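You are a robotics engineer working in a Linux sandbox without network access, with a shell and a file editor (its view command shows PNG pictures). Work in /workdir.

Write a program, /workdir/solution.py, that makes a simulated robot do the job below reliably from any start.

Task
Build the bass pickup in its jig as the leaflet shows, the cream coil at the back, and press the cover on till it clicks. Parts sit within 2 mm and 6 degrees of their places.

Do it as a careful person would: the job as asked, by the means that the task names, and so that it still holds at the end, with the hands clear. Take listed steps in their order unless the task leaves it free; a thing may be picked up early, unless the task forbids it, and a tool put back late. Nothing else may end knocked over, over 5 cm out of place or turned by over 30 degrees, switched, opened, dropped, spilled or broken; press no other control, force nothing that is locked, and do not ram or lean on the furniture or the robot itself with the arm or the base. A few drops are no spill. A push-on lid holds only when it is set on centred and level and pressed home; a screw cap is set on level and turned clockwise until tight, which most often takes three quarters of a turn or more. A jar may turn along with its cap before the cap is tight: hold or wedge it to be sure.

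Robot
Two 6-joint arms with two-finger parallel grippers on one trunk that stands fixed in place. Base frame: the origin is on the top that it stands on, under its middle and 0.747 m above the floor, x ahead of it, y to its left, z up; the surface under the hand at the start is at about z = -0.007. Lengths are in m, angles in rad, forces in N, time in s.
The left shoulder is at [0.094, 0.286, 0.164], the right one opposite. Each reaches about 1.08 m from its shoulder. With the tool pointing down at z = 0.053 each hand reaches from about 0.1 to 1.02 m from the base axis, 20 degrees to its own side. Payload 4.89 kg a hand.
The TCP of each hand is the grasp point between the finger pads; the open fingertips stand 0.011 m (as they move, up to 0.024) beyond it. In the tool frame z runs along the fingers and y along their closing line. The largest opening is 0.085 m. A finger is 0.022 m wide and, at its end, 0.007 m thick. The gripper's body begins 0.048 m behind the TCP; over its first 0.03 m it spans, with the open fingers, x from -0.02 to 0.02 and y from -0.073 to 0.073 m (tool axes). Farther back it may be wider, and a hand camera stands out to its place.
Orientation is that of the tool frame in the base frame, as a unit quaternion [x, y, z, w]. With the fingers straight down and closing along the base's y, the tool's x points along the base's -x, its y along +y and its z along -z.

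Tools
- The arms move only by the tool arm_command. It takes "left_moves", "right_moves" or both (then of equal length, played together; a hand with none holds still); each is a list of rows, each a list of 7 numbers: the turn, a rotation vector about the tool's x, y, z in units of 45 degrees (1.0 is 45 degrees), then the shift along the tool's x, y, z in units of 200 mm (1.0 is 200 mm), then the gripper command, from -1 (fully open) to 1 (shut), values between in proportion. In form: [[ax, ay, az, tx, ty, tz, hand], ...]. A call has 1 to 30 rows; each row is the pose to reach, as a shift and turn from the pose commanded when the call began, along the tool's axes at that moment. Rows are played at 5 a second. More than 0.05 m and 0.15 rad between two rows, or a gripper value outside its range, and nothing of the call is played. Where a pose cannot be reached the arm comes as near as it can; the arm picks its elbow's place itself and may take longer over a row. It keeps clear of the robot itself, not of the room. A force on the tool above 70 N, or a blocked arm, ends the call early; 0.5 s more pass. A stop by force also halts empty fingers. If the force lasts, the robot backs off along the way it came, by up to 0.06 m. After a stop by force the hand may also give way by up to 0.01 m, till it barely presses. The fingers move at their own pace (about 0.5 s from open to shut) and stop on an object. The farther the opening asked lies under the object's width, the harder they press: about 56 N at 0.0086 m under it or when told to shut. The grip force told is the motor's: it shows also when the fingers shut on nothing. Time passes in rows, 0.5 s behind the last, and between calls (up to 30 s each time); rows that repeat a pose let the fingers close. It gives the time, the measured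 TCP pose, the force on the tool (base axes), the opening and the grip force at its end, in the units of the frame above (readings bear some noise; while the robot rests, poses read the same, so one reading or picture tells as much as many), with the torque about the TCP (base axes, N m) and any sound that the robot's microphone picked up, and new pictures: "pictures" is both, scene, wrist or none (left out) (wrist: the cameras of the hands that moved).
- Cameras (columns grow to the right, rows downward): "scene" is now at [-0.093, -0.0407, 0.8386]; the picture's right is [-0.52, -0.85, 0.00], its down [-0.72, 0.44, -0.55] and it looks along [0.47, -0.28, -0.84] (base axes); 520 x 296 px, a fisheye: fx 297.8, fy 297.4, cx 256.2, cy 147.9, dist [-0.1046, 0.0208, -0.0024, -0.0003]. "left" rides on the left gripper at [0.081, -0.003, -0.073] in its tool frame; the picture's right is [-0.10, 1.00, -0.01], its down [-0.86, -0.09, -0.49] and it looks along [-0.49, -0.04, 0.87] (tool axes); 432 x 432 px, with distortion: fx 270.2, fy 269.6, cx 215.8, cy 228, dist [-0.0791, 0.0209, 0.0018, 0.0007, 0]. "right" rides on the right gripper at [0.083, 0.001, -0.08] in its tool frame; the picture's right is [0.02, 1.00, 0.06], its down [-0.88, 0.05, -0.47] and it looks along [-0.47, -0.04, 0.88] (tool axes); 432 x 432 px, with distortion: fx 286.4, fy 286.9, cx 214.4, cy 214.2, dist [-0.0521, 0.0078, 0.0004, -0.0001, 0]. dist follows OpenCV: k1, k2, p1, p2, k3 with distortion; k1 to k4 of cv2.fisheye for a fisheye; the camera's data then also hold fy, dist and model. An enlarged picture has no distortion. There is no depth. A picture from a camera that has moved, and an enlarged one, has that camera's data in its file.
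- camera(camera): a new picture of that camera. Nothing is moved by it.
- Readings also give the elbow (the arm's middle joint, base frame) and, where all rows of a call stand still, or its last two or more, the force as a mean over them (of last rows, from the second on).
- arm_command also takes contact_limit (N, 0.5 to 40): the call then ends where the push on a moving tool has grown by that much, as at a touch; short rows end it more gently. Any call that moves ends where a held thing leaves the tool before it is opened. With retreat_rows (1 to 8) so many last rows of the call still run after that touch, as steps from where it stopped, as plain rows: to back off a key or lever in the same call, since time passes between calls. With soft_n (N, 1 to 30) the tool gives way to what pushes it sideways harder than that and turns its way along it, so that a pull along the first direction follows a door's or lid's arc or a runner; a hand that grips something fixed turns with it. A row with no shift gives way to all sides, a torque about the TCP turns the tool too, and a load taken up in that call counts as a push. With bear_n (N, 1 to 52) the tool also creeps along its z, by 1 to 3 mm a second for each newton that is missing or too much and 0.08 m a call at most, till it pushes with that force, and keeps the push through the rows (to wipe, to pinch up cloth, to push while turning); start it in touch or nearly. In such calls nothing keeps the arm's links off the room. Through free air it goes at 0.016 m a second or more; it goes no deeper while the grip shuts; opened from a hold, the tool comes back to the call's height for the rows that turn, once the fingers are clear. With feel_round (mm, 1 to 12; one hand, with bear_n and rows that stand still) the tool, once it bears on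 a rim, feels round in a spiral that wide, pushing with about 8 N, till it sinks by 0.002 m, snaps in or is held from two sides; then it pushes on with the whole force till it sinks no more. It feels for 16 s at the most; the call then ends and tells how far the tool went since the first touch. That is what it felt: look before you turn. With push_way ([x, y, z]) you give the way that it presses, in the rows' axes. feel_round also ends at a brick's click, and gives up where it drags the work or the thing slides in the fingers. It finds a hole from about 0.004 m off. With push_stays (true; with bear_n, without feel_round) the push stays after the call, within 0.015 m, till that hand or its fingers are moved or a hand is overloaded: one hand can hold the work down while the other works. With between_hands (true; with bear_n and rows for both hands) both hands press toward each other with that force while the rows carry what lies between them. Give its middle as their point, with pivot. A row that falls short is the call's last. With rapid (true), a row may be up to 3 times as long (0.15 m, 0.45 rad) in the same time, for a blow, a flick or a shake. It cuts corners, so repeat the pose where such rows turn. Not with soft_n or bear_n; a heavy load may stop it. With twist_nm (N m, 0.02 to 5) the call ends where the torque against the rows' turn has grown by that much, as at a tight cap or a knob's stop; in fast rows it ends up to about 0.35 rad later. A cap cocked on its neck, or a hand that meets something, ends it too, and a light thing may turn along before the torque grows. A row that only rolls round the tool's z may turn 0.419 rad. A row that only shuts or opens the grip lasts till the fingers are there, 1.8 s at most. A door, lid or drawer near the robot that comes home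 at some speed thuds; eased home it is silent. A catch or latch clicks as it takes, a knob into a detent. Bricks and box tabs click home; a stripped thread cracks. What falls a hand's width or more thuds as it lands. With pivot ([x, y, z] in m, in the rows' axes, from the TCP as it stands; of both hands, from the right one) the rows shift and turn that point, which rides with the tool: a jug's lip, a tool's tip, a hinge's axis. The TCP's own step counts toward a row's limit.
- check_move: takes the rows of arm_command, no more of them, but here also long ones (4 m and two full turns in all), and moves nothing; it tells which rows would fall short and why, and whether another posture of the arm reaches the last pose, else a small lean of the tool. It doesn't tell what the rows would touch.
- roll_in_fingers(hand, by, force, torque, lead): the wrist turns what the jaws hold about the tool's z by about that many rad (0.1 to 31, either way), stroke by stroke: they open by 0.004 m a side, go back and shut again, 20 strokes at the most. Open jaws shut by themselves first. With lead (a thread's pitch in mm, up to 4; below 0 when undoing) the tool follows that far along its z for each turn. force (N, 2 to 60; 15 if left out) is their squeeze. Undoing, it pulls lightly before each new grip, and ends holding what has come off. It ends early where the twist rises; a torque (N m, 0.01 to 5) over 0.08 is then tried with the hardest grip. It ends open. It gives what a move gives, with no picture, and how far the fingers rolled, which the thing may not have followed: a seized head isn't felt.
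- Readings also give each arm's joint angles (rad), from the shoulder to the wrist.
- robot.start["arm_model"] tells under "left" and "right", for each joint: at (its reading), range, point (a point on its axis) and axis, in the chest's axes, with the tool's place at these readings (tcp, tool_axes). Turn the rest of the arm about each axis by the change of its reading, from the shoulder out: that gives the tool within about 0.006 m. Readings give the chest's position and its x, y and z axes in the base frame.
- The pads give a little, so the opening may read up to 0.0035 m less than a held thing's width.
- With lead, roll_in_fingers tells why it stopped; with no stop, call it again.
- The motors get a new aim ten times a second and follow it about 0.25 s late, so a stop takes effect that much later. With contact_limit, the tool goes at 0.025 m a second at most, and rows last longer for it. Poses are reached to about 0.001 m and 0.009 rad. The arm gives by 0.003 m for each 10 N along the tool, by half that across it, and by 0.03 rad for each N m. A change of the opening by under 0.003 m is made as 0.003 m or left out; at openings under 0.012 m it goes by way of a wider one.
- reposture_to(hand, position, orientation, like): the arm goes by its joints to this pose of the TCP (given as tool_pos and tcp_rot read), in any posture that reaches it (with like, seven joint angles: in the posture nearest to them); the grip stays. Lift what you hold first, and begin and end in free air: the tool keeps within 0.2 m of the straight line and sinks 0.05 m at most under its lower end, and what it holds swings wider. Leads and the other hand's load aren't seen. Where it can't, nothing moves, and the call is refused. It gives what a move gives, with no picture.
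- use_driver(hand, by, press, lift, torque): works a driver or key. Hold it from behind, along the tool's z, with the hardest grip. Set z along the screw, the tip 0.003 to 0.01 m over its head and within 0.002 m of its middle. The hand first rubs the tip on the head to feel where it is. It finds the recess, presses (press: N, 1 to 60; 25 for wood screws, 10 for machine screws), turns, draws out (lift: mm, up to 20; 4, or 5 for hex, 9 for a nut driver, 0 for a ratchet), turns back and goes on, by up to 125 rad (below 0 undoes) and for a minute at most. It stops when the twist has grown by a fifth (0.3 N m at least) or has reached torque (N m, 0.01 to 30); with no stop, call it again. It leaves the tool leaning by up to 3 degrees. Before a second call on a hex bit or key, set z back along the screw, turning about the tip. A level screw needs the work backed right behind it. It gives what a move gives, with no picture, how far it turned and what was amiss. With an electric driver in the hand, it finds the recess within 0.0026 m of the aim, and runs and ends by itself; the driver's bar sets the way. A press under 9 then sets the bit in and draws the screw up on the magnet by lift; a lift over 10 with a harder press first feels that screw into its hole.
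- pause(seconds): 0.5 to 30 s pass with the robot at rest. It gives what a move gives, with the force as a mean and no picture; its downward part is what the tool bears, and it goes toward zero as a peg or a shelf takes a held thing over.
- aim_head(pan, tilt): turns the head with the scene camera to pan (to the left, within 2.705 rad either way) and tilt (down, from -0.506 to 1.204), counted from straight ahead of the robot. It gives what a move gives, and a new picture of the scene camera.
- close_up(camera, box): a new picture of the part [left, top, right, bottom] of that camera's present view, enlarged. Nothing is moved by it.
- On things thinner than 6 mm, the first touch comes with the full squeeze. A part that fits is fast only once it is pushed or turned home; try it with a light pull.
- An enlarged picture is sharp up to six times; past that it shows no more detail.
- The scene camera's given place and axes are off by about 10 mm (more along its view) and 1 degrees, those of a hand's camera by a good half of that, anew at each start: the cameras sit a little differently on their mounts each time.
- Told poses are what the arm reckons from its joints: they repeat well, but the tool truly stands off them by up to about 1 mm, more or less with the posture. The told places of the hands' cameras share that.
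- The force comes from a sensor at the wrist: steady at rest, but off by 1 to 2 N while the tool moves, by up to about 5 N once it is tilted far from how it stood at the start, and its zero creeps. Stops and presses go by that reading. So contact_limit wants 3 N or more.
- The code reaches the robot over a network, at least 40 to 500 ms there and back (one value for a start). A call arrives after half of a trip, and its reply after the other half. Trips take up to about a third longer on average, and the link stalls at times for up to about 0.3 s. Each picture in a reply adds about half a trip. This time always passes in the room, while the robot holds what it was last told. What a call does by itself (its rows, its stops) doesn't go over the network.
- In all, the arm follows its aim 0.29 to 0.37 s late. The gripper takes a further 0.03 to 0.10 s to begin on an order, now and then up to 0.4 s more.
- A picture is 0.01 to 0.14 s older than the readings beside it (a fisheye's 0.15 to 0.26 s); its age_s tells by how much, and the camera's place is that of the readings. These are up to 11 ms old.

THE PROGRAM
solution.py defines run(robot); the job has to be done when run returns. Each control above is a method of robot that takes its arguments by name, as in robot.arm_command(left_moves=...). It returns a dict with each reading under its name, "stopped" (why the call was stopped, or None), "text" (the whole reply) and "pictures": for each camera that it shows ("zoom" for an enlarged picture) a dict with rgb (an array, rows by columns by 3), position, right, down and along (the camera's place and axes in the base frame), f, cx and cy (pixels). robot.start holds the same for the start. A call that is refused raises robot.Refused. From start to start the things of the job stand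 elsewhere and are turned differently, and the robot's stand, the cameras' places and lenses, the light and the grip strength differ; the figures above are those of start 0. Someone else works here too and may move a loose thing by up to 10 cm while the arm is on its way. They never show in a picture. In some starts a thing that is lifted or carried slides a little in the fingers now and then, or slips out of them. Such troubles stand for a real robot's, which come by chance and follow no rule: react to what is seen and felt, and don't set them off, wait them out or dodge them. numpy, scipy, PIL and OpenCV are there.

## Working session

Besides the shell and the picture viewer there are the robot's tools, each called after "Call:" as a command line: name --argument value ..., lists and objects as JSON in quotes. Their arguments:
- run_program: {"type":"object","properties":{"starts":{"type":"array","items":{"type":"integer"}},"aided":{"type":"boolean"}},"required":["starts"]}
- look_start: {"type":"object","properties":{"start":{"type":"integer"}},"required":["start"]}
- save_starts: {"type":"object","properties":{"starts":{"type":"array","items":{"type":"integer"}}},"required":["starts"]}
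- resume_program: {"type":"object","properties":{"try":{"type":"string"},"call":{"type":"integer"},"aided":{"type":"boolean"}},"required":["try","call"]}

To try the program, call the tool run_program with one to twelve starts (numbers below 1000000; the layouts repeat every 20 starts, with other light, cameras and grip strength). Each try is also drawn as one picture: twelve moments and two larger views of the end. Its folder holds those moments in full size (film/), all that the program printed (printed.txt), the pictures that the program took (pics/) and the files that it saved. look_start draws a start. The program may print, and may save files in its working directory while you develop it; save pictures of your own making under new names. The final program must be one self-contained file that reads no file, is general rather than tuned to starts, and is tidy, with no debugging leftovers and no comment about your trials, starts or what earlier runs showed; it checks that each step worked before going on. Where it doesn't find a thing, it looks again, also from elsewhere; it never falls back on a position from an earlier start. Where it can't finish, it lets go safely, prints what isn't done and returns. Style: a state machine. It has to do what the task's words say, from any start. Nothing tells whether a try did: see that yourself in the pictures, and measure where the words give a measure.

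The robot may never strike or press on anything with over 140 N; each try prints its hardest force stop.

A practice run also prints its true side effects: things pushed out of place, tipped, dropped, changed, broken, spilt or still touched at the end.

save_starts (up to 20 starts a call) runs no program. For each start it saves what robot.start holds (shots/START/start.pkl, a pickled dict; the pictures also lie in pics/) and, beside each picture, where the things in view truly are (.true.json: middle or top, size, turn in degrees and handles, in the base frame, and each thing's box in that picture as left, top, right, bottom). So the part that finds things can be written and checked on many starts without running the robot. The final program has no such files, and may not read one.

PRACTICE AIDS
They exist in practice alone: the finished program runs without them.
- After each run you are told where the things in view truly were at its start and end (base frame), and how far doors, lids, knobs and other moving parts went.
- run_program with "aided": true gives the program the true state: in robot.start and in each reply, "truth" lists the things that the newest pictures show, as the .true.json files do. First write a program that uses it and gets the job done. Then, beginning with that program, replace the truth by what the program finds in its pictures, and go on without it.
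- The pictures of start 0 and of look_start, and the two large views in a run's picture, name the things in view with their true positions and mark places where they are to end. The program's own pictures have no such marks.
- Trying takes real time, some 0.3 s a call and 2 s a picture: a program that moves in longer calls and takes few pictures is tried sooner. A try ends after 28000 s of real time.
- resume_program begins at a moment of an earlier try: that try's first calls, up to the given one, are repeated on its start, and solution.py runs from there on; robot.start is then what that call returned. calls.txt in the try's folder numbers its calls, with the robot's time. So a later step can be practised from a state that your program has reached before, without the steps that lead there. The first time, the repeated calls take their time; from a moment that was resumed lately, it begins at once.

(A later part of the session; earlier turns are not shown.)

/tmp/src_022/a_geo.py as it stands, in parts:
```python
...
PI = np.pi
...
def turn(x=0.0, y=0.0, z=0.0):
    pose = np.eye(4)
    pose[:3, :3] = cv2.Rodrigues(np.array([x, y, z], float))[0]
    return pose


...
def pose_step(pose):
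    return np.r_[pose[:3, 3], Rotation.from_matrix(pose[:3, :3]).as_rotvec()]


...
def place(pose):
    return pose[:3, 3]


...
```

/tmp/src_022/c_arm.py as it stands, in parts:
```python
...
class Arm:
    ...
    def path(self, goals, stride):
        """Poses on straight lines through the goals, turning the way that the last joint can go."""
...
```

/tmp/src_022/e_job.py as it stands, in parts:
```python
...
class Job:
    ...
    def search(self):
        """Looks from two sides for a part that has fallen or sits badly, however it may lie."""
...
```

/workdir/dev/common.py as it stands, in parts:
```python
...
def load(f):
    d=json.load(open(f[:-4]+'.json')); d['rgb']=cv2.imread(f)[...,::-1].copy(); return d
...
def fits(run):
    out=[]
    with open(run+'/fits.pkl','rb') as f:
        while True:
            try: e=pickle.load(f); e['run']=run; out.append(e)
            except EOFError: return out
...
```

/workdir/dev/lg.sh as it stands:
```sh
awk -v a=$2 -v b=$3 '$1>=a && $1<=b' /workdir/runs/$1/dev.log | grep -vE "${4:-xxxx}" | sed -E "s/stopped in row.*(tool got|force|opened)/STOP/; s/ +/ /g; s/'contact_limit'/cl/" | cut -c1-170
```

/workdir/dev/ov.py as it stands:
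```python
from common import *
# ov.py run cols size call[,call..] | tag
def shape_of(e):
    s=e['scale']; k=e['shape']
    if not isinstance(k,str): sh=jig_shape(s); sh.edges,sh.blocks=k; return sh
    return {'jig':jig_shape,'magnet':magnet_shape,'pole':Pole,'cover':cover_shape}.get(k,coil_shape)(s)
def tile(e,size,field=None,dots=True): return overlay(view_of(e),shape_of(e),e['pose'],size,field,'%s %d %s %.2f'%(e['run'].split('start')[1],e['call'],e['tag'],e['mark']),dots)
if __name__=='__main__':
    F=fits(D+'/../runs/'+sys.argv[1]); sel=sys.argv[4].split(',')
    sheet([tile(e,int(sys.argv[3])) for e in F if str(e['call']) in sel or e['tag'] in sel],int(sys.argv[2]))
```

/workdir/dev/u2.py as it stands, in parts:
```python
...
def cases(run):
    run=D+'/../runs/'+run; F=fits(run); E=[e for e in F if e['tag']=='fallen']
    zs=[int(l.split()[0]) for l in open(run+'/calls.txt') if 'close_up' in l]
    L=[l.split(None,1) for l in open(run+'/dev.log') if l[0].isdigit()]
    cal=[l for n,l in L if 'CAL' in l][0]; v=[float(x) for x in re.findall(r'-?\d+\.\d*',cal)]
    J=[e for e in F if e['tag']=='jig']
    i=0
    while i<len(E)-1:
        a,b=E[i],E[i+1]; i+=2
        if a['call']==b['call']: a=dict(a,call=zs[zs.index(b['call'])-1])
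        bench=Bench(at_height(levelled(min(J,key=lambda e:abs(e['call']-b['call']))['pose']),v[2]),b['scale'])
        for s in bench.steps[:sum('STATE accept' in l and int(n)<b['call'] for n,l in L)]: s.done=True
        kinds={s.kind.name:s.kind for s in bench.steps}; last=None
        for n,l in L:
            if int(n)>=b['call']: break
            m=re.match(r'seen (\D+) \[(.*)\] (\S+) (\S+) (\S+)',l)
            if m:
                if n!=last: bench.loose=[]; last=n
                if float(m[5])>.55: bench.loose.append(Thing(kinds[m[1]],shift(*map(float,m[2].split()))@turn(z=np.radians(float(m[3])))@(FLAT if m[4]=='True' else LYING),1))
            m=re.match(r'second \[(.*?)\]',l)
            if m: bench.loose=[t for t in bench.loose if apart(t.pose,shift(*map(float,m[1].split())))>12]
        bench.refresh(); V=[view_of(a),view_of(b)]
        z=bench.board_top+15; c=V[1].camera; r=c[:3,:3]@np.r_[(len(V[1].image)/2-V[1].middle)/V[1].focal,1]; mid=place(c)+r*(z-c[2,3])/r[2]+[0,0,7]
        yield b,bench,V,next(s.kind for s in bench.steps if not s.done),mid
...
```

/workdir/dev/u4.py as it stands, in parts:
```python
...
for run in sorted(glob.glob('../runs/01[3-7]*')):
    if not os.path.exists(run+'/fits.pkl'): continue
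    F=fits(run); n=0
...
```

```bash
cd /workdir/dev; sh lg.sh 022_start66 38 80 | cut -c1-220;  sh lg.sh 022_start66 104 185 cmd | cut -c1-200
```

```text
38 cmd r 4 [312.2 134.5 209.8] err [0.03 0.24 0.2 2.83 0. 2.83] F [0.4, 0.0, 0.3] open 85.3 0.0 t 70.0
40 cmd r 3 [372.7 94.3 130.1] err [ 0.23 -0.26 -0.1 0. -2.83 2.83] F [-0.3, 0.1, 0.5] open 85.3 0.1 t 72.5
42 cmd r 2 [312.2 94.7 84.9] err [-0.17 0.24 0.1 4.24 -1.41 2.83] F [0.3, 0.0, 0.8] open 85.3 0.0 t 74.8
43 CAL right [312.89 73.14 23.53] -1.47 scale 104.26 [ 0.87 4.61 1.91 3.59 -4.74 1.05] miss 0.2
43 head [ 6.76 -11.94 12.19 3. -12.46 -3.76]
43 seen cover [435.91 94.68 21.34] 38.11 True 0.92
43 seen cream coil [288.63 258.98 15.82] 95.89 True 0.64
43 seen black coil [363.53 197.66 15.82] 71.07 True 0.71
43 seen magnet [224.78 252.38 19.69] 95.99 True 0.68
43 seen pole [ 272.18 -241.12 21.55] -0.0 True 0.78
43 seen pole [220.46 -70.59 21.55] -0.0 True 0.76
43 seen pole [470.12 -50.12 21.55] -0.0 True 0.74
43 seen pole [436.46 -75.06 21.55] -0.0 True 0.73
43 seen pole [195.41 152.91 21.55] 0.0 True 0.72
43 seen pole [252.33 231.12 21.55] 0.0 True 0.71
43 seen pole [375.76 -69.22 21.55] -0.0 True 0.69
43 seen pole [513.7 85.1 21.55] -0.0 True 0.56
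43 STATE choose magnet
43 STATE locate magnet
44 plan right cost 0.11 gap 5 yaw 95.99 lean -0.0 refused 0
46 cmd r 6 [219.6 297.2 117.1] err [-0.11 0.48 0.35 -1.51 1.35 2.59] F [0.4, -0.2, 0.5] open 57.1 0.0 t 85.5
47 first [ 0.24 -0.38 -1.55] True 0.7
47 STATE grasp magnet
48 plan right cost 0.11 gap 5 yaw 96.1 lean -0.0 refused 0
49 cmd r 6 [225.6 251.8 68.4] err [ 0.26 -0.56 0. -3.14 5.61 -3.95] F [0.4, -0.1, 1.0] open 36.4 0.0 t 88.0
50 tri -0.64 0.66 0.62
50 tilt [ 0.41 0. -0.65 13.22 -1.56 0.41] 0.67 
50 second [225.1 251.72 19.7 ] moved [ 0.08 -0.28 1.56] foot 6.87 uv [-179.12 -65.91] 0.64
51 cmd r 3 [225.6 251.8 68.2] err [ 0.13 -0.29 0.2 -4.48 4.12 -3.95] F [0.3, 0.2, 0.8] open 22.4 0.0 t 89.8
52 cmd r 7 [225.7 251.3 42.3] err [ 0.5 -0.55 0.16 -2.9 4.78 -4.75] F [0.2, 0.0, 0.6] open 22.4 0.0 {cl: 5} t 91.9
53 cmd r 3 [225.6 251.4 42.3] err [ 0.22 -0.27 0.11 -2.9 4.78 -4.75] F [-0.2, 0.3, 0.5] open 11.9 43.0 t 93.5
54 cmd r 3 [225.7 251.3 81.4] err [ 0.33 -0.36 0.03 -2.9 4.78 -4.75] F [0.4, 0.0, -0.2] open 11.9 42.3 t 94.8
54 STATE carry magnet
55 cmd r 8 [312.9 73.4 81.6] err [-0.63 0.05 -0.2 -4.23 3.3 -4.75] F [0.2, 0.4, 0.0] open 11.9 42.5 t 97.2
56 hold still [-0.04 0.3 -0.01 -0.04 1.43 -4.13] 0.73 free [-0.09 0.38 0.07 0.17 6.91 -3.3 ] 0.76
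57 jig [-0.23 -0.06 0. -0.01 -0. -1.08] 0.76
58 cmd r 3 [313.8 72.5 63.9] err [ 0.58 -0.48 0.11 -4.23 3.3 -4.75] F [0.2, 0.0, -0.2] open 11.9 43.2 t 99.0
59 cmd r 2 [313.7 72.7 60.5] err [ 0.37 -0.4 -0.5 -4.23 3.3 -4.75] F [0.2, -0.2, 0.2] open 11.6 42.9 {cl: 5} t 100.1
59 STATE insert magnet
60 cmd r 1 [313.7 72.7 58.2] err [ 0.37 -0.4 0.3 -4.23 3.3 -4.75] F [0.1, -0.1, 0.2] open 11.6 43.2 {cl: 6} t 101.1
61 cmd r 5 [313.8 72.7 57.8] err [ 0.39 -0.5 -8.4 -2.9 4.78 -4.75] F [0.2, -0.4, 1.5] open 11.6 42.9 {cl: 4} STOP t 102.4
61 inserted [0.41 0.55 7.89] REFUSED
62 cmd r 1 [313.3 73.5 61.5] err [-0.61 0.08 0.31 -4.23 3.3 -4.75] F [0.4, -0.2, -0.2] open 11.6 42.9 t 103.3
62 STATE insert magnet
63 cmd r 2 [312.6 73.5 58.6] err [-0.54 0.61 -0.1 -4.23 3.3 -4.75] F [0.3, 0.0, -0.1] open 11.6 42.5 {cl: 6} t 104.5
64 cmd r 5 [312.7 73.7 57.8] err [-0.72 0.49 -8.4 -4.23 3.3 -4.75] F [0.4, 0.0, 0.5] open 11.6 42.1 {cl: 4} STOP t 105.6
64 inserted [-0.73 -0.47 7.9 ] REFUSED
65 cmd r 1 [312.6 73.6 61.7] err [-0.47 0.45 0.11 -4.23 3.3 -4.75] F [0.4, -0.4, -0.2] open 11.6 42.7 t 106.5
65 STATE insert magnet
66 cmd r 2 [312.9 72.4 58.7] err [-0.11 0.43 -0.2 -4.23 3.3 -4.75] F [0.2, 0.0, -0.1] open 11.6 42.6 {cl: 6} t 107.7
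67 cmd r 5 [313. 72.5 57.2] err [-0.2 0.32 -7.8 -2.9 4.78 -4.75] F [0.6, 0.1, -0.1] open 11.6 42.8 {cl: 4} STOP t 109.0
67 inserted [ 0.53 -0.27 7.29] REFUSED
68 cmd r 1 [312.9 72.3 61.7] err [ 0.02 0.36 -0.39 -4.23 3.3 -4.75] F [0.5, -0.1, -0.5] open 11.6 43.1 t 109.9
68 STATE insert magnet
69 cmd r 2 [312.8 73.9 59. ] err [-0.22 0.37 -0.5 -4.23 3.3 -4.75] F [0.0, -0.2, -0.2] open 11.6 42.6 {cl: 6} t 111.1
70 cmd r 5 [313. 74.2 57.7] err [-0.49 0.14 -8.3 -4.23 3.3 -4.75] F [0.8, 0.0, 1.0] open 11.6 42.3 {cl: 4} STOP t 112.2
70 inserted [-1.2 -0.12 7.8 ] REFUSED
71 cmd r 1 [312.7 74. 61.6] err [-0.25 0.41 0.1 -4.23 3.3 -4.75] F [0.2, -0.2, -0.4] open 11.6 42.8 t 113.2
71 STATE carry magnet
72 cmd r 1 [312.7 72.8 71.1] err [ 0.17 0.58 -0.1 -4.23 3.3 -4.75] F [0.1, 0.1, -0.3] open 11.6 42.6 t 114.1
73 hold still [-0.25 -0.08 -0.01 0.06 1.46 1.9 ] 0.77 free [-0.49 -0.05 0.46 0.05 11.44 1.94] 0.79
74 jig [-0.16 -0.02 0. -0. -0.01 0.37] 0.72
75 cmd r 1 [312.7 72.7 64.4] err [ 0.33 0.56 -0.39 -4.23 3.3 -4.75] F [-0.1, -0.3, -0.3] open 11.6 42.8 t 115.5
76 cmd r 2 [313.4 72.6 60. ] err [ 0.5 -0.13 0.01 -4.23 3.3 -4.75] F [0.0, 0.2, -0.3] open 11.6 42.8 {cl: 5} t 116.7
76 STATE insert magnet
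77 cmd r 1 [314.4 72.9 59. ] err [ 0.31 -0.56 -0.49 -4.23 3.3 -4.75] F [0.4, 0.2, -0.3] open 11.6 43.0 {cl: 6} t 117.6
78 cmd r 5 [314.5 73. 57.9] err [ 0.22 -0.66 -8.49 -4.23 3.3 -4.75] F [0.1, 0.3, 0.9] open 11.6 43.2 {cl: 4} STOP t 118.8
78 inserted [0.21 1.28 7.99] REFUSED
79 cmd r 1 [314.3 72.9 61.8] err [ 0.24 -0.33 0.1 -4.23 3.3 -4.75] F [0.3, 0.0, -0.2] open 11.6 42.5 t 119.8
79 STATE insert magnet
80 cmd r 2 [312.9 73. 58.9] err [ 0.05 -0.27 -0.39 -4.23 3.3 -4.75] F [0.3, -0.1, -0.1] open 11.6 42.3 {cl: 6} t 120.9
104 inserted [-0.63 0.53 8.09] REFUSED
105 STATE set_down magnet
107 stage [421.71 -5.96 9.04] 35.97 0
110 STATE release magnet
113 STATE verify magnet
116 jig [-0.23 -0.05 -0. -0.01 -0.05 -0.45] 0.75
117 VERIFY magnet [ 1.17 -0.77 6.02 0.29 101.3 2.3 ] 0.33 False
117 STATE press magnet
120 felt -3.71
120 PRESSED -3.71 False
122 STATE survey magnet
132 seen cover [435.92 94.69 21.34] 38.11 True 0.92
132 seen cream coil [288.62 259.02 15.82] 95.85 True 0.66
132 seen black coil [363.57 197.71 15.82] 71.07 True 0.73
132 seen magnet [421.73 -6.18 12.81] 36.46 True 0.82
132 seen pole [ 272.18 -241.08 21.55] -0.0 True 0.78
132 seen pole [220.48 -70.54 21.55] -0.0 True 0.76
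132 seen pole [252.24 231.09 21.55] 0.0 True 0.73
132 seen pole [470.12 -50.13 21.55] -0.0 True 0.72
132 seen pole [436.48 -75. 21.55] -0.0 True 0.72
132 seen pole [195.44 152.93 21.55] 0.0 True 0.71
132 seen pole [375.79 -69.21 21.55] -0.0 True 0.69
132 seen pole [513.53 85.03 21.55] -0.0 True 0.55
132 STATE choose magnet
132 STATE locate magnet
135 plan right cost 1.03 gap 5 yaw 36.46 lean -0.0 refused 0
138 first [ 0.47 0.36 -1.54] True 0.59
138 STATE grasp magnet
139 plan right cost 2.57 gap 5 yaw 35.63 lean -0.0 refused 0
141 tri -1.45 0.35 0.33
141 tilt [ 0.04 0.3 1.97 -2.64 66.69 3.6 ] 0.36 
141 second [422.05 -6.37 12.81] moved [-0.15 -0.56 1.55] foot -0.0 uv [86.75 96.19] 0.14
141 STATE pass_over magnet
142 STATE survey magnet
152 seen cover [436.01 94.49 21.34] 38.11 True 0.93
152 seen cream coil [288.88 258.75 15.82] 95.97 True 0.62
152 seen black coil [363.81 197.54 15.81] 71.08 True 0.73
152 seen magnet [477.69 -5.26 12.8 ] 38.23 True 0.82
152 seen pole [ 272.43 -241.22 21.55] -0.0 True 0.78
152 seen pole [220.71 -70.52 21.55] -0.0 True 0.75
152 seen pole [252.47 230.44 21.55] 0.0 True 0.74
152 seen pole [470.16 -50.32 21.55] -0.0 True 0.72
152 seen pole [195.71 152.76 21.55] 0.0 True 0.71
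152 seen pole [436.63 -75.04 21.55] -0.0 True 0.71
152 seen pole [376. -69.45 21.55] -0.0 True 0.68
152 seen pole [514.01 84.98 21.55] 0.0 True 0.53
152 STATE choose magnet
152 STATE locate magnet
156 plan right cost 1.05 gap 5 yaw 38.23 lean 0.0 refused 0
159 first [ 0.55 0.16 -1.44] True 0.67
159 STATE grasp magnet
160 plan right cost 2.5 gap 5 yaw 37.42 lean -0.0 refused 0
162 tri -0.84 0.63 0.6
162 tilt [ 0.42 -0. -0.8 -45.12 -2.77 1.72] 0.65 
162 second [478.08 -5.41 12.82] moved [-0.15 -0.31 1.46] foot -0.03 uv [ 91.43 149.74] 0.65
166 STATE carry magnet
168 hold still [ 0.03 -0.02 0. 0.04 -0.08 -0.97] 0.81 free [-0.25 0.05 0.57 0.19 9.17 -1.02] 0.84
169 jig [-0.26 -0.02 0. -0.01 -0. 0.11] 0.75
171 STATE insert magnet
173 inserted [ 0.01 -0.43 -0.07] 
176 STATE verify magnet
179 jig [-0.21 0.06 -0. -0. -0.05 -0.22] 0.76
180 VERIFY magnet [ 0.48 -0.72 2.22 -4.84 -7.46 -0.23] 0.82 True
180 STATE press magnet
183 felt -1.01
183 PRESSED -1.01 False
185 STATE accept magnet
185 STATE choose cream coil
185 STATE locate cream coil
```

```bash
cd /workdir/runs; for d in 01[6-9]_* 02[0-2]_*; do awk -v d=$d '/STATE/{ if ($3=="stand_up") {s=1; printf "\n%s %s: ", d, $1} else if (s==1 && $3!="release" && $3!="locate") {s=0; printf " -> %s", $3} } s==1 && /hold still/{$2="";$3=""; printf "%s", $0} s==1 && /contact_limit/ {match($0,/err \[[^]]*\]/); e=substr($0,RSTART+5,RLENGTH-6); split(e,a," "); printf " c(%s)", a[3]} s==1 && / first /{printf " first %s", $(NF-1)}' $d/dev.log; done | sed -E 's/ +/ /g; s/[0-9]+ \[[^]]*\] ([0-9.]+) free/ \1 free/' | cut -c1-190
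```

```text
017_start1 264: c(0.2) c(-3.21) 0.46 free [-0.15 -0.24 0.63 -0.78 5.46 -0. ] 0.74 c(0.11) c(-2.04) first True -> grasp
018_start22 532: c(-0.07) c(-2.17) 0.55 free [-1.15 0.24 -1.12 -1.33 -2.11 0. ] 0.62 c(0.02) c(-4.14) first True -> grasp
018_start22 679: c(-0.1) c(-2.8) 0.58 free [ 0.36 0.94 -1.04 -2.69 -11.7 0. ] 0.69 c(0.24) c(-3.08) first True -> grasp
018_start22 747: c(0.7) c(-3.) 0.71 free [ 0.11 0.93 -0.49 3.29 -3.91 -0. ] 0.78 c(-0.11) c(-2.65) first True -> grasp
018_start22 816: c(-0.07) c(-4.97) -> dropped
019_start25 296: c(0.1) c(-2.8) 0.62 free [ -1.14 0.11 0.45 2.05 -17.74 -0.01] 0.65 c(0.14) c(-2.35) first True -> grasp
019_start25 385: c(-0.11) c(-3.01) 0.74 free [-0.57 -0.02 -0.2 -1.71 0.45 0. ] 0.77 c(0.96) c(-2.37) first True -> grasp
019_start25 472: c(-0.3) c(-2.7) 0.64 free [ -1. -0.33 0.6 -0.38 -20.37 0. ] 0.73 c(-0.42) c(-2.28) first True -> grasp
019_start25 621: c(0.1) c(-3.4) 0.62 free [-0.05 0.87 0.05 -3.54 9.05 -0. ] 0.65 c(0.06) c(-1.96) first True -> grasp
019_start25 737: c(-0.29) c(-3.19) 0.48 free [-0.18 0.2 -0.66 0.34 7.41 0. ] 0.75 c(-0.02) c(-2.18) first True -> grasp
019_start25 781: c(0.2) c(-2.8) 0.63 free [ -0.57 -0.06 0.1 -1.85 -14.12 0.01] 0.65 c(0.31) c(-2.76) first True -> grasp
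019_start27 913: c(-0.56) c(-4.46) 0.42 free [ 0.33 -0.05 0.46 -1. 7.85 -0. ] 0.65 c(-0.12) c(-1.53) first True -> grasp
019_start27 1034: c(-0.1) c(-3.) 0.53 free [-0.52 0.52 0.56 5.96 0.24 -0.01] 0.66 c(-0.2) c(-2.58) first True -> grasp
019_start27 1128: c(-0.3) c(-2.9) 0.59 free [-0.62 0.69 0.09 -3.82 15.15 -0.03] 0.64 c(0.02) c(-3.) first True -> grasp
020_start24 488: c(-0.16) c(-4.76) 0.33 free [ 1.29 -0.07 1.17 -1.58 -12.58 0. ] 0.73 c(-0.45) c(-1.2) first True -> grasp
020_start24 543: c(-0.72) c(-2.82) 0.64 free [ 0.44 -0.4 0.05 -1.85 5.95 -0.01] 0.66 c(-0.09) c(-2.61) first True -> grasp
020_start24 652: c(0.1) c(-3.1) 0.57 free [ -0.9 0.07 0.72 -0.25 -19.95 0. ] 0.65 c(0.31) c(-2.24) first True -> grasp
020_start24 697: c(-0.1) c(-2.8) 0.37 free [-2.91 -0.3 2.2 0.18 82.73 0. ] 0.62 c(-2.88) c(-8.38) first True -> grasp
020_start28 246: c(0.3) c(-3.2) 0.55 free [ 0.37 -0.1 0.33 0.36 7.98 0.01] 0.63 c(-0.08) c(-1.79) first True -> grasp
020_start28 314: c(-0.6) c(-2.91) 0.65 free [-0.49 -0.29 -0.01 -3.1 -6.49 0.01] 0.65 c(-0.39) c(-2.67) first True -> grasp
020_start28 382: c(-0.4) c(-2.9) 0.68 free [-0.4 0.12 0.17 -1.2 0.09 0. ] 0.71 c(-0.15) c(-2.44) first True -> grasp
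020_start28 680: c(-0.08) c(-2.08) 0.39 free [-0.99 -0.22 -0.5 -0.42 -1.29 0. ] 0.61 c(-0.49) c(-3.47) first True -> grasp
021_start26 368: c(-0.61) c(-3.01) 0.5 free [ 0.73 0.08 -0.84 -0.9 23.46 0. ] 0.6 c(0.02) c(-2.16) first True -> grasp
021_start26 436: c(-0.5) c(-2.9) 0.61 free [ 0.21 0.19 -0.06 1.46 13.6 0. ] 0.62 c(-0.25) c(-2.85) first True -> grasp
021_start26 504: c(0.3) c(-3.11) 0.48 free [ 3. 0.44 0.02 4.2 -77.94 -0.07] 0.64 c(-0.67) c(-2.63) first True -> grasp
021_start26 576: c(-0.) c(-2.9) 0.69 free [-0.62 0.35 -0.14 1.79 -1.42 0. ] 0.7 c(0.46) c(-3.24) first True -> grasp
021_start26 647: c(0.6) c(-2.7) 0.46 free [-0.39 0.26 -0.28 3.03 -0.8 -0.02] 0.53 c(0.48) c(-3.33) first True -> grasp
021_start29 394: c(0.2) c(-3.) 0.53 free [-0.26 0.74 -0.59 1.55 10. -0.01] 0.74 c(-0.32) c(-2.57) first True -> grasp
021_start29 467: c(0.11) c(-2.79) 0.37 free [-0.11 0.32 0.7 0.07 -1.47 0. ] 0.74 c(0.2) c(-1.52) first True -> grasp
021_start29 583: c(-0.5) c(-3.2) 0.29 free [ 0.93 0.91 0.52 -2.41 2.12 -0. ] 0.63 c(-0.13) c(-1.19) first True -> grasp
021_start29 699: c(-0.02) c(-2.32) 0.62 free [-0.37 0.83 0.08 -4.09 15.16 -0.02] 0.66 c(-0.41) c(-3.1) first True -> grasp
021_start29 801: c(-0.5) c(-2.9) 0.49 free [ 0.63 0.79 0.57 -3.43 10.4 -0.02] 0.68 c(-8.3) c(-14.8) first False first False -> grasp
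021_start29 832: c(-0.3) c(-3.1) 0.56 free [ 0.9 0.85 0.35 -2.68 13.68 -0.02] 0.69 c(0.09) c(-1.34) first True -> grasp
022_start1 396: c(-0.21) c(-2.81) 0.66 free [-0.35 -0.13 -0.18 0.76 -0.75 -0. ] 0.67 c(-0.34) c(-2.46) first True -> grasp
022_start41 304: c(0.44) c(-2.06) 0.34 free [ 2.45 0.5 10.8 2.06 -80.48 -0.01] 0.73 c(-6.33) first True -> grasp
```

```bash
cd /workdir/dev; cat om.py; python om.py 4 300 60 022_41:315 021_29:811,404,477 021_26:378,514 022_1:406,407
```

```text
from ov import *
# om.py cols size field run:calls ...
ims=[]
for a in sys.argv[4:]:
    r,sel=a.split(':'); F=fits(glob.glob(D+'/../runs/'+r.replace('_','_start'))[0])
    ims+=[tile(e,int(sys.argv[2]),int(sys.argv[3]) or None) for e in F if str(e['call']) in sel.split(',')]
sheet(ims,int(sys.argv[1]))
```

View /workdir/pics/m.png

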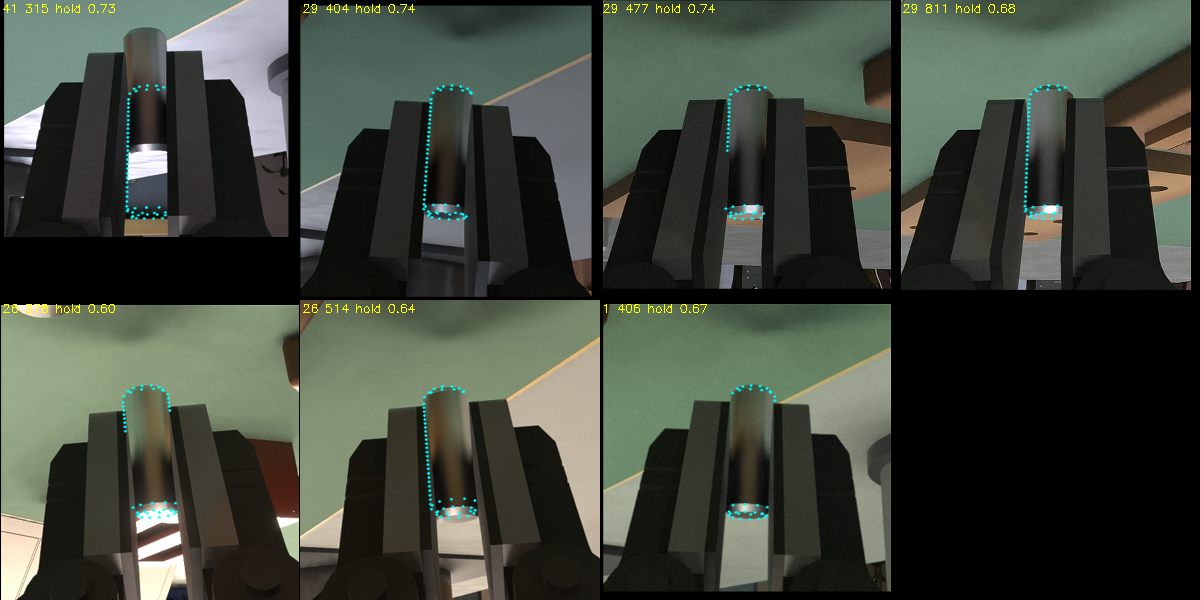

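```bash
cd /workdir/dev; sh lg.sh 021_start29 801 822 | cut -c1-170
```

```text
801 cmd l 4 [218. 25.7 78.7] err [-0.02 -0.15 0.2 1.87 0.36 -2.61] F [0.1, -0.6, -0.3] open 8.8 50.2 t 1368.4
801 STATE stand_up pole 3 of the black coil
802 stage [216.29 25.96 7.12] -66.11 0
803 cmd l 8 [216.1 25.9 78.2] err [ 0. -0.2 0.5 1.09 1.18 1.03] F [0.9, -0.7, -0.2] open 8.8 50.9 t 1371.2
804 cmd l 9 [216.3 26.2 38.4] err [ 0.2 0.1 -0.5 1.09 1.18 3.8 ] F [-0.1, -0.5, 0.1] open 8.8 50.3 {cl: 8} t 1373.9
805 cmd l 6 [216.4 26.1 32.8] err [ 0.06 0.15 -2.9 1.09 1.18 3.8 ] F [0.5, -0.5, 0.4] open 8.8 50.9 {cl: 3} STOP t 1376.0
806 cmd l 3 [216.4 26.1 32.8] err [0.04 0.12 0. 1.09 1.18 3.8 ] F [0.5, -0.7, 0.1] open 13.5 0.0 t 1377.7
807 cmd l 8 [223.9 8.1 32.2] err [ 0.12 -0.28 0.28 -3.2 0.48 -3.95] F [2.0, -0.9, 0.7] open 13.5 0.0 t 1380.2
808 cmd l 1 [224.1 8. 30.8] err [-0.06 -0.13 0.19 -2.68 -1.98 -3.69] F [2.2, -1.0, 1.0] open 13.5 0.0 t 1381.3
809 cmd l 3 [224.1 8. 30.8] err [-0.05 -0.11 0.16 -2.68 -1.98 -3.69] F [2.3, -1.0, 1.4] open 8.8 51.2 t 1383.0
810 cmd l 15 [208. 43.5 54. ] err [-0.84 -0.48 -0.72 -1.36 13.26 -0.11] F [-0.9, -0.3, -0.3] open 8.8 50.5 t 1386.8
811 hold still [ 0.13 1.02 -0. -0.98 0.21 0. ] 0.49 free [ 0.63 0.79 0.57 -3.43 10.4 -0.02] 0.68
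811 SLID
812 cmd l 1 [208.1 43.7 53.6] err [-0.17 0.54 0.61 0.07 28.46 -4.49] F [-0.9, -0.3, -0.5] open 8.8 51.2 t 1388.5
813 cmd l 3 [208.1 43.7 53.6] err [-6.58 0.58 -8.3 0.07 28.46 -4.49] F [-0.9, -0.2, -0.6] open 8.8 50.9 {cl: 8} t 1389.6
814 cmd l 13 [208.1 43.7 53.6] err [-11.25 0.61 -14.8 0.07 28.46 -4.49] F [-1.1, -0.2, -0.7] open 8.8 50.7 {cl: 3} t 1391.1
814 STATE release pole 3 of the black coil
815 cmd l 3 [208. 43.7 52.3] err [ 0.76 -0.09 1.05 0. -0. 0. ] F [-1.3, -0.4, -0.1] open 15.6 0.1 t 1392.8
816 cmd l 3 [208. 43.7 52.3] err [ 0.76 -0.09 21.05 -0. -0. -0. ] F [-1.2, -0.4, -0.1] open 15.6 0.1 t 1393.9
817 cmd l 2 [207.8 43.9 78.5] err [ 0.01 -0.1 -0.46 2.1 -0.72 1.11] F [-0.8, -0.4, -0.7] open 15.6 0.0 t 1395.2
817 STATE locate pole 3 of the black coil
818 plan left cost 0.0 gap 5 yaw -50.9 lean -0.0 refused 0
820 cmd l 7 [245.4 -8.6 137.5] err [-0.08 0.23 -0.63 0. 0. -1.33] F [-0.1, -0.6, -0.3] open 54.9 0.1 t 1398.1
821 first [ -4.75 15.86 -22.54] False 0.73
821 STATE locate pole 3 of the black coil
822 plan left cost 1.98 gap 5 yaw -77.97 lean -0.0 refused 0
```

```bash
cd /workdir/dev; cat ov.py | head -40; cat > w1.py <<'E'
from ov import *
import re
kindname=sys.argv[1]
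for d in sorted(glob.glob(D+'/../runs/01[3-9]_*')+glob.glob(D+'/../runs/02*')):
    if not os.path.exists(d+'/fits.pkl'): continue
    F=[]; f=open(d+'/fits.pkl','rb')
    while True:
        try: F.append(pickle.load(f))
        except EOFError: break
    out=[]; st=''
    for l in open(d+'/dev.log'):
        w=l.split()
        if 'STATE' in l: st=' '.join(w[3:])
        if ' inserted ' in l and st.startswith(kindname):
            c=int(w[0]); v=np.array(re.search(r'\[(.*)\]',l).group(1).split(),float)
            j=[e for e in F if e['tag']=='jig' and e['call']<=c][-1]
            s=np.sign(place(inv(j['pose'])@j['camera'])[0])
            out.append('%s(%.1f %.1f %.1f)'%('R' if 'REFUSED' in l else 'ok',s*v[0],s*v[1],v[2]))
    print(os.path.basename(d).replace('start',''),'%.3f'%j['scale'] if out else '',' '.join(out))
E
python w1.py magnet;  python om.py 4 400 0 022_66:47,50,56,73,159,162,168,180
```

```text
from common import *
# ov.py run cols size call[,call..] | tag
def shape_of(e):
    s=e['scale']; k=e['shape']
    if not isinstance(k,str): sh=jig_shape(s); sh.edges,sh.blocks=k; return sh
    return {'jig':jig_shape,'magnet':magnet_shape,'pole':Pole,'cover':cover_shape}.get(k,coil_shape)(s)
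def tile(e,size,field=None,dots=True): return overlay(view_of(e),shape_of(e),e['pose'],size,field,'%s %d %s %.2f'%(e['run'].split('start')[1],e['call'],e['tag'],e['mark']),dots)
if __name__=='__main__':
    F=fits(D+'/../runs/'+sys.argv[1]); sel=sys.argv[4].split(',')
    sheet([tile(e,int(sys.argv[3])) for e in F if str(e['call']) in sel or e['tag'] in sel],int(sys.argv[2]))
013_1 1.012 R(-0.2 -0.1 7.6) R(0.0 0.8 7.3) R(0.5 -0.2 7.1) R(-1.1 -0.5 7.2) R(0.4 0.7 7.4) ok(-0.3 -0.3 -0.1)
013_4 1.012 R(-0.6 0.0 7.0) R(-0.4 -0.2 7.1) R(0.7 0.6 7.4) R(-0.8 -0.3 7.2) R(0.4 0.6 7.3) R(-0.1 -0.3 7.1) R(1.4 -0.4 7.4) R(-1.9 0.0 7.2) R(0.8 0.8 7.6) ok(-0.4 0.1 -0.0)
013_5 1.002 ok(0.2 -0.3 -0.4)
013_6 1.038 R(-1.1 0.6 11.6) R(0.5 0.2 6.7) ok(0.5 0.3 1.6)
013_7 0.994 ok(0.2 0.1 -0.1)
013_8 1.045 R(-0.7 0.1 3.0) ok(-0.0 0.0 0.4)
013_9 1.019 R(-1.0 0.4 7.5) R(-0.0 -0.5 7.5) ok(0.8 0.0 -0.1)
014_22  
014_26  
014_28  
014_4  
016_1 1.013 ok(-0.0 -0.0 -0.4) ok(0.1 0.3 0.4) R(-0.1 0.8 6.3) R(0.1 -0.1 5.9) R(1.4 -0.1 5.4) ok(-0.9 0.1 -0.2) R(-0.7 -0.4 7.9) R(-0.0 -0.4 8.1) R(0.6 -0.0 6.7) R(-0.7 0.2 7.3) R(-0.4 1.0 7.1) R(0.8 -0.4 6.8) R(1.2 -0.5 6.8) R(-1.9 0.0 7.3) R(0.9 0.6 6.9) R(-0.7 0.1 6.5) R(0.6 -0.1 6.2) R(-1.1 0.6 6.9) R(-0.1 -0.5 7.3) ok(-0.1 0.7 -0.4) R(0.1 0.5 3.9) R(-0.1 0.3 6.2) R(0.7 0.5 6.0) R(-1.2 0.1 6.2) R(-0.4 0.5 5.3) R(0.0 -0.5 5.6) R(1.1 -0.6 5.3) R(-1.9 -0.3 5.1) R(0.5 0.2 8.0) R(-0.7 -0.4 6.7) R(-0.0 -1.0 7.0) R(0.0 0.1 6.0)
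016_5 1.000 ok(-0.0 -0.3 -0.2)
017_1 1.012 ok(-0.1 -0.6 -0.3)
017_43 0.997 ok(-0.3 0.4 -0.1)
017_46 1.041 ok(0.1 -0.2 -0.1)
018_22 1.026 ok(0.1 -0.0 -0.1)
018_23 0.992 R(0.5 0.1 6.9) R(0.5 0.3 6.7) R(1.0 -0.0 7.3) R(-0.6 -0.2 6.7) R(0.4 -0.0 6.4) R(-0.1 -0.3 6.8) R(0.9 0.0 7.3) R(-1.6 -0.1 7.9) R(0.9 0.7 7.2) R(-1.1 -0.5 8.2) R(0.8 -0.9 6.3) R(-0.2 0.5 4.7) R(-0.4 0.9 7.1) R(-0.5 0.4 7.4) ok(0.4 -0.2 -0.1)
019_24 1.006 ok(0.0 0.1 -0.3)
019_25 0.997 ok(-0.4 -0.2 -0.1)
019_27 0.995 ok(-0.2 -0.5 0.1)
020_24 1.006 R(-0.1 0.4 7.4) ok(-0.0 -0.1 0.1)
020_26 1.042 R(-0.8 0.2 8.4) ok(0.4 0.3 0.4)
020_28 1.039 ok(0.4 -0.4 0.6)
020_29 1.015 R(-0.3 0.3 7.6) R(-0.2 0.6 7.8) R(0.3 0.6 7.6) R(-1.0 -0.1 7.6) R(-0.3 1.0 7.4) R(-0.3 -0.2 6.9) R(1.3 -0.1 7.5) R(-1.4 0.8 7.7) R(0.8 1.1 7.4) ok(-0.1 -0.2 -0.0)
021_26 1.043 ok(-0.2 0.1 -0.1)
021_29 1.016 R(-0.7 0.5 7.6) R(0.3 0.6 7.5) ok(0.6 -0.6 -0.0)
022_1 1.013 ok(0.0 0.2 -0.2)
022_40 0.977 R(-0.7 0.0 7.6) ok(-0.5 0.2 0.1)
022_41 1.012 ok(0.3 0.1 -0.1)
022_42 1.033 R(0.4 -0.3 6.9) ok(0.4 0.5 -0.2)
022_44 1.009 ok(0.4 -0.1 -0.3)
022_45 0.998 ok(0.3 -0.0 -0.1)
022_47 0.994 R(-0.3 0.5 7.1) R(-0.8 -0.2 7.4) R(0.4 0.7 7.1) ok(-0.8 0.2 -0.1)
022_48 1.040 ok(-0.4 0.5 -0.5)
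022_63 0.995 ok(-0.3 0.0 0.5)
022_66 1.043 R(0.4 0.6 7.9) R(-0.7 -0.5 7.9) R(0.5 -0.3 7.3) R(-1.2 -0.1 7.8) R(0.2 1.3 8.0) R(0.1 -0.2 7.8) R(0.7 -0.4 7.7) R(-1.7 -0.2 8.0) R(0.7 0.7 8.1) R(-0.8 0.0 8.1) R(0.4 -0.6 8.1) R(-0.6 0.5 8.1) ok(0.0 -0.4 -0.1)
```

View /workdir/pics/m.png

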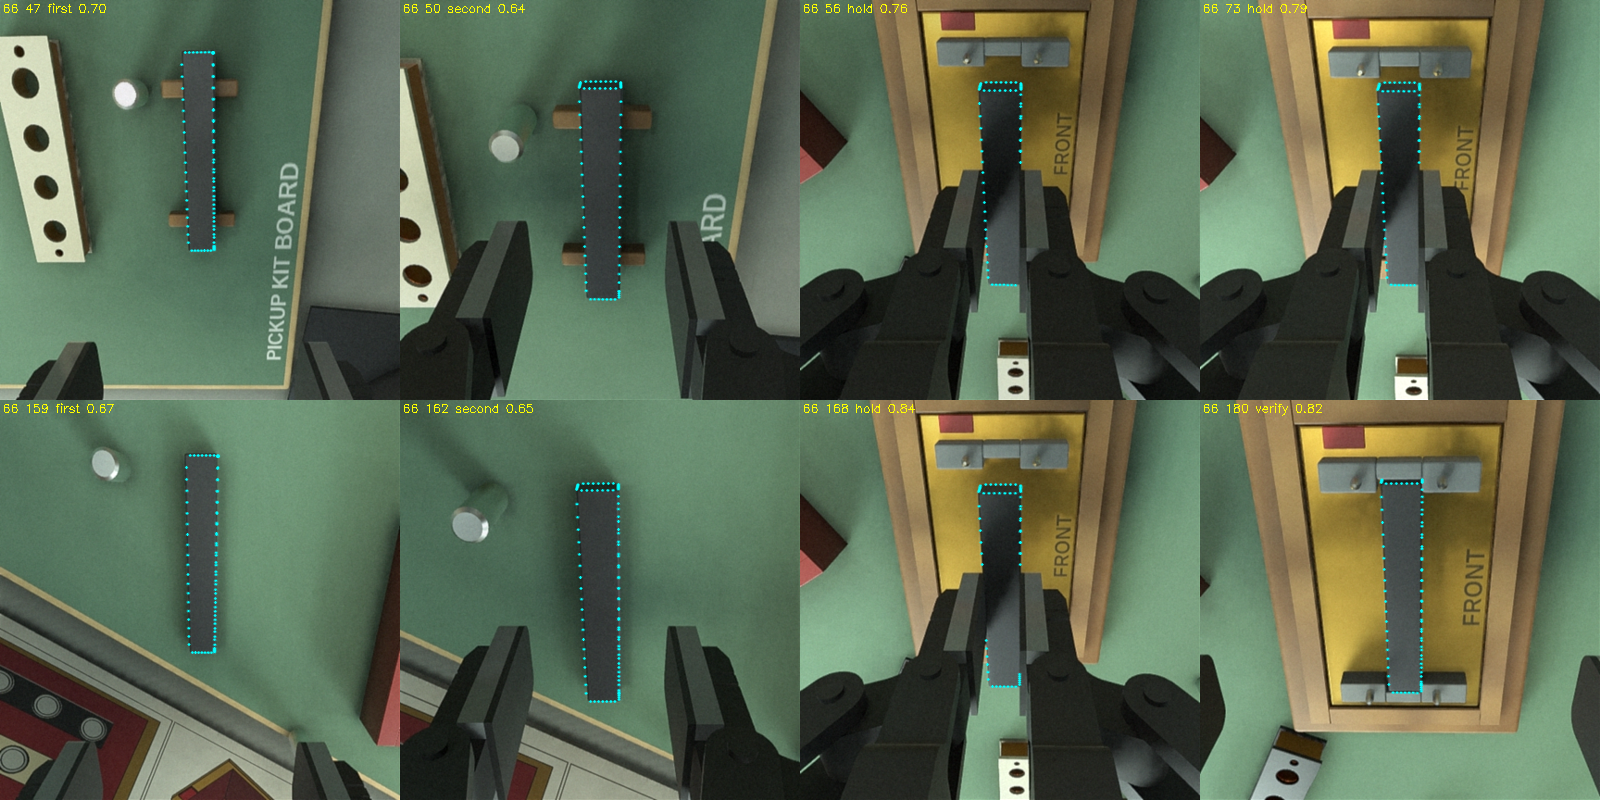

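```bash
cd /workdir/dev; for k in cream black cover pole; do echo "=== $k"; python w1.py $k | grep -E "^0(17|19|2)" | awk '{ $2=""; n=split($0,a,"ok\\("); printf "%s n=%d ", $1, n-1; s=$0; while (match(s,/(R\([^)]*\) )+(ok\([^)]*\))?/)) { printf " | %s", substr(s,RSTART,RLENGTH); s=substr(s,RSTART+RLENGTH)}; print ""}' | grep "|"; done
```

```text
=== cream
019_25 n=1  | R(0.1 -0.6 6.2) R(0.1 0.3 7.2) R(0.2 -0.1 4.9) R(-0.7 -0.4 4.4) R(0.3 0.2 5.7) ok(0.1 -1.1 1.1)
020_28 n=1  | R(0.0 -0.1 6.3) R(-0.3 -0.1 6.2) R(0.6 0.0 6.2) R(-0.5 -0.1 6.2) ok(-0.3 1.3 1.8)
=== black
=== cover
022_40 n=1  | R(0.3 -0.1 7.3) ok(0.6 -0.3 1.8)
022_41 n=1  | R(-0.3 -0.6 19.8) R(0.0 0.2 20.7) R(0.8 -0.2 19.5) ok(0.0 -0.4 1.5)
=== pole
019_27 n=7  | R(0.4 0.1 19.8) R(-0.3 0.0 19.9) ok(0.4 0.6 4.8) | R(0.3 0.1 23.0) R(0.2 0.0 20.6) R(0.4 0.4 20.6) R(-0.8 0.2 20.4) R(-0.2 1.1 20.6) R(0.3 -0.2 20.4) R(1.4 -0.1 20.8) R(-1.2 -0.3 20.6) R(1.1 0.6 20.6) R(-0.3 -0.7 20.6) R(0.9 -0.3 20.4) R(-0.6 0.8 20.4) ok(0.1 -0.0 5.0)
020_26 n=0  | R(-0.1 0.4 14.3) R(-0.0 0.4 14.4) R(0.7 0.1 14.2) R(-1.3 0.1 21.4) R(-0.1 -0.0 14.3) R(-0.3 -0.7 14.4) R(0.9 0.5 14.2) R(-1.4 0.6 21.5) R(0.8 1.0 14.3) R(-0.9 -0.6 14.3) R(-0.0 -0.5 14.4) R(-0.8 0.8 14.2) R(-0.1 -0.7 15.2) R(0.5 0.0 15.1) R(-0.0 -0.4 15.1) R(0.5 -0.5 14.9) R(0.6 -1.3 22.0) R(0.3 0.1 14.2) R(-0.8 -0.4 14.3) R(2.0 -0.2 20.8) R(-0.3 -0.5 14.2) R(0.8 0.6 14.5) R(-0.3 -0.1 14.2) R(0.9 -0.7 21.0) R(0.1 -0.7 14.4) R(0.1 -0.7 14.4) R(-0.3 -0.4 14.2) R(1.0 -0.0 14.2) R(0.2 -0.4 14.2) R(0.8 0.0 14.3) R(-1.4 -0.5 21.4) R(1.0 -0.7 20.8) R(-0.4 -0.8 14.5) R(0.8 0.1 14.3) R(-0.5 0.1 14.4) R(0.2 -0.9 14.5) R(-0.3 0.3 14.4) R(-0.3 0.1 14.3) R(0.7 0.1 14.2) 
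020_28 n=8  | R(-0.4 -0.6 19.7) ok(0.2 -0.3 9.5) | R(-0.4 -0.4 13.9) R(-0.3 -0.3 14.3) R(0.1 -0.1 14.2) R(-1.2 0.3 21.5) R(-0.1 0.0 19.9) R(-0.5 -0.2 14.2) R(1.1 0.1 14.2) R(-1.4 -0.6 21.3) R(0.7 0.2 14.1) R(-0.7 -0.1 14.2) ok(0.7 -0.3 6.2)
020_29 n=0  | R(0.2 -0.9 29.8) R(0.2 -0.2 29.2) R(0.2 -0.0 29.4) R(0.4 -0.9 29.2) R(0.0 0.4 29.5) R(0.6 -0.6 29.0) R(0.3 0.4 29.4) R(0.7 -0.4 29.1) R(-0.6 0.2 13.6) R(0.2 0.3 13.7) R(-0.7 0.6 13.6) R(0.4 -0.4 13.8) R(-0.3 -0.5 14.2) R(0.2 0.1 14.0) R(-0.6 0.2 14.1) R(0.5 -0.2 14.4) R(0.5 -0.7 19.6) R(-0.3 -0.1 14.2) R(-0.9 0.1 14.3) R(1.3 -0.5 20.9) R(-0.5 -0.4 14.3) R(1.6 0.2 20.7) R(-0.8 0.9 20.5) R(0.7 -0.7 19.4) R(0.2 -0.2 14.3) R(0.1 -0.1 14.0) R(-0.5 0.3 14.3) R(0.5 0.5 14.0) R(0.0 -0.7 14.1) R(-0.2 0.5 14.1) R(-1.2 0.4 14.2) R(1.0 -0.4 20.9) R(-0.7 -0.1 14.1) R(0.5 0.4 14.1) R(-0.4 0.3 14.0) R(0.6 -0.1 14.1) R(0.1 1.2 29.3) R(-0.2 1.0 29.1) R(0.2 0.3 29.4) 
021_29 n=8  | R(0.1 -0.1 19.9) ok(-0.4 -0.2 5.0)
022_40 n=8  | R(-0.5 0.0 20.8) ok(-0.1 -0.1 5.0) | R(0.0 0.0 19.7) R(0.0 -0.2 19.5) ok(0.4 -0.1 5.4)
022_41 n=8  | R(-0.4 0.3 20.9) R(-0.3 0.4 20.6) R(0.5 0.5 20.9) ok(-0.8 -0.4 4.8)
022_45 n=8  | R(-0.4 -0.1 18.8) R(-0.3 -0.0 18.8) R(-0.3 -0.0 18.6) ok(0.5 0.0 5.3) | R(0.2 -0.2 19.2) ok(0.0 0.4 4.9) | R(0.1 0.8 20.1) R(-0.2 0.1 19.5) R(0.7 0.0 20.6) ok(-0.3 0.3 6.0) | R(-0.2 -0.3 19.2) ok(0.1 0.2 6.7)
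```

```bash
cd /workdir/dev; cat > w2.py <<'E'
from ov import *
import re
kindname=sys.argv[1]
for d in sorted(glob.glob(D+'/../runs/01[3-9]_*')+glob.glob(D+'/../runs/02*')):
    if not os.path.exists(d+'/fits.pkl'): continue
    F=[]; f=open(d+'/fits.pkl','rb')
    while True:
        try: F.append(pickle.load(f))
        except EOFError: break
    out=[]; st=''; last=None
    for l in open(d+'/dev.log'):
        w=l.split()
        if 'STATE' in l: st=' '.join(w[3:])
        if ' inserted ' in l and st.startswith(kindname):
            c=int(w[0])
            j=[e for e in F if e['tag']=='jig' and e['call']<=c][-1]
            h=[e for e in F if e['tag']=='hold' and e['call']<=c][-1]
            if h is not last:
                rel=inv(j['pose'])@h['pose']
                if rel[0,0]<0: rel=rel@turn(z=PI)
                out.append(' [%d %d %d]'%tuple(np.round(pose_step(rel)[3:]*1000))); last=h
            out.append('R' if 'REFUSED' in l else 'ok')
    if out: print(os.path.basename(d).replace('start',''),''.join(out))
E
python w2.py magnet
```

```text
013_1  [-1 4 3]R [-1 4 4]R [-1 2 4]R [-1 1 4]R [-1 2 6]R [-1 2 4]ok
013_4  [0 3 7]R [0 4 12]R [0 5 6]R [1 6 7]R [1 5 9]R [1 6 3]R [1 6 5]R [1 6 4]R [1 7 4]R [1 8 5]ok
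013_5  [0 -1 -5]ok
013_6  [-2 95 -3]R [-1 -38 -2]R [-1 -55 -3]ok
013_7  [3 -1 -3]ok
013_8  [-1 32 0]R [2 -29 0]ok
013_9  [3 3 -4]R [1 2 -4]R [1 2 -4]ok
016_1  [4 -1 -2]ok [-3 0 4]ok [2 17 5]RRRok [-1 -3 -6]RR [-1 -3 -9]RR [-1 -2 -8]RRRR [-1 -1 -8]RRRR [-3 3 2]Rok [0 -23 0]RRRR [4 74 4]RRRR [4 59 4]RRRR
016_5  [2 0 -4]ok
017_1  [0 -3 1]ok
017_43  [-1 -4 -6]ok
017_46  [-4 0 -1]ok
018_22  [3 0 -6]ok
018_23  [-4 -34 -1]RRRR [-1 -4 2]RRRR [-1 -5 2]RR [-1 -4 2]RR [3 -2 1]RRok
019_24  [1 -1 4]ok
019_25  [-6 -2 -5]ok
019_27  [0 -5 -3]ok
020_24  [-3 -1 -2]Rok
020_26  [-1 -1 7]R [-4 0 7]ok
020_28  [-3 -2 1]ok
020_29  [-1 -6 3]RRRR [0 1 3]RRRR [0 1 3]Rok
021_26  [-1 2 -2]ok
021_29  [2 -3 2]RRok
022_1  [0 2 -1]ok
022_40  [-3 -3 -4]Rok
022_41  [0 4 -4]ok
022_42  [2 -2 -8]Rok
022_44  [1 2 4]ok
022_45  [0 -1 -1]ok
022_47  [0 -4 5]RRRok
022_48  [0 -2 -5]ok
022_63  [-3 -4 -2]ok
022_66  [-4 -1 3]RRRR [-4 -2 3]RRRR [-5 -2 4]RRRR [0 0 -2]ok
```

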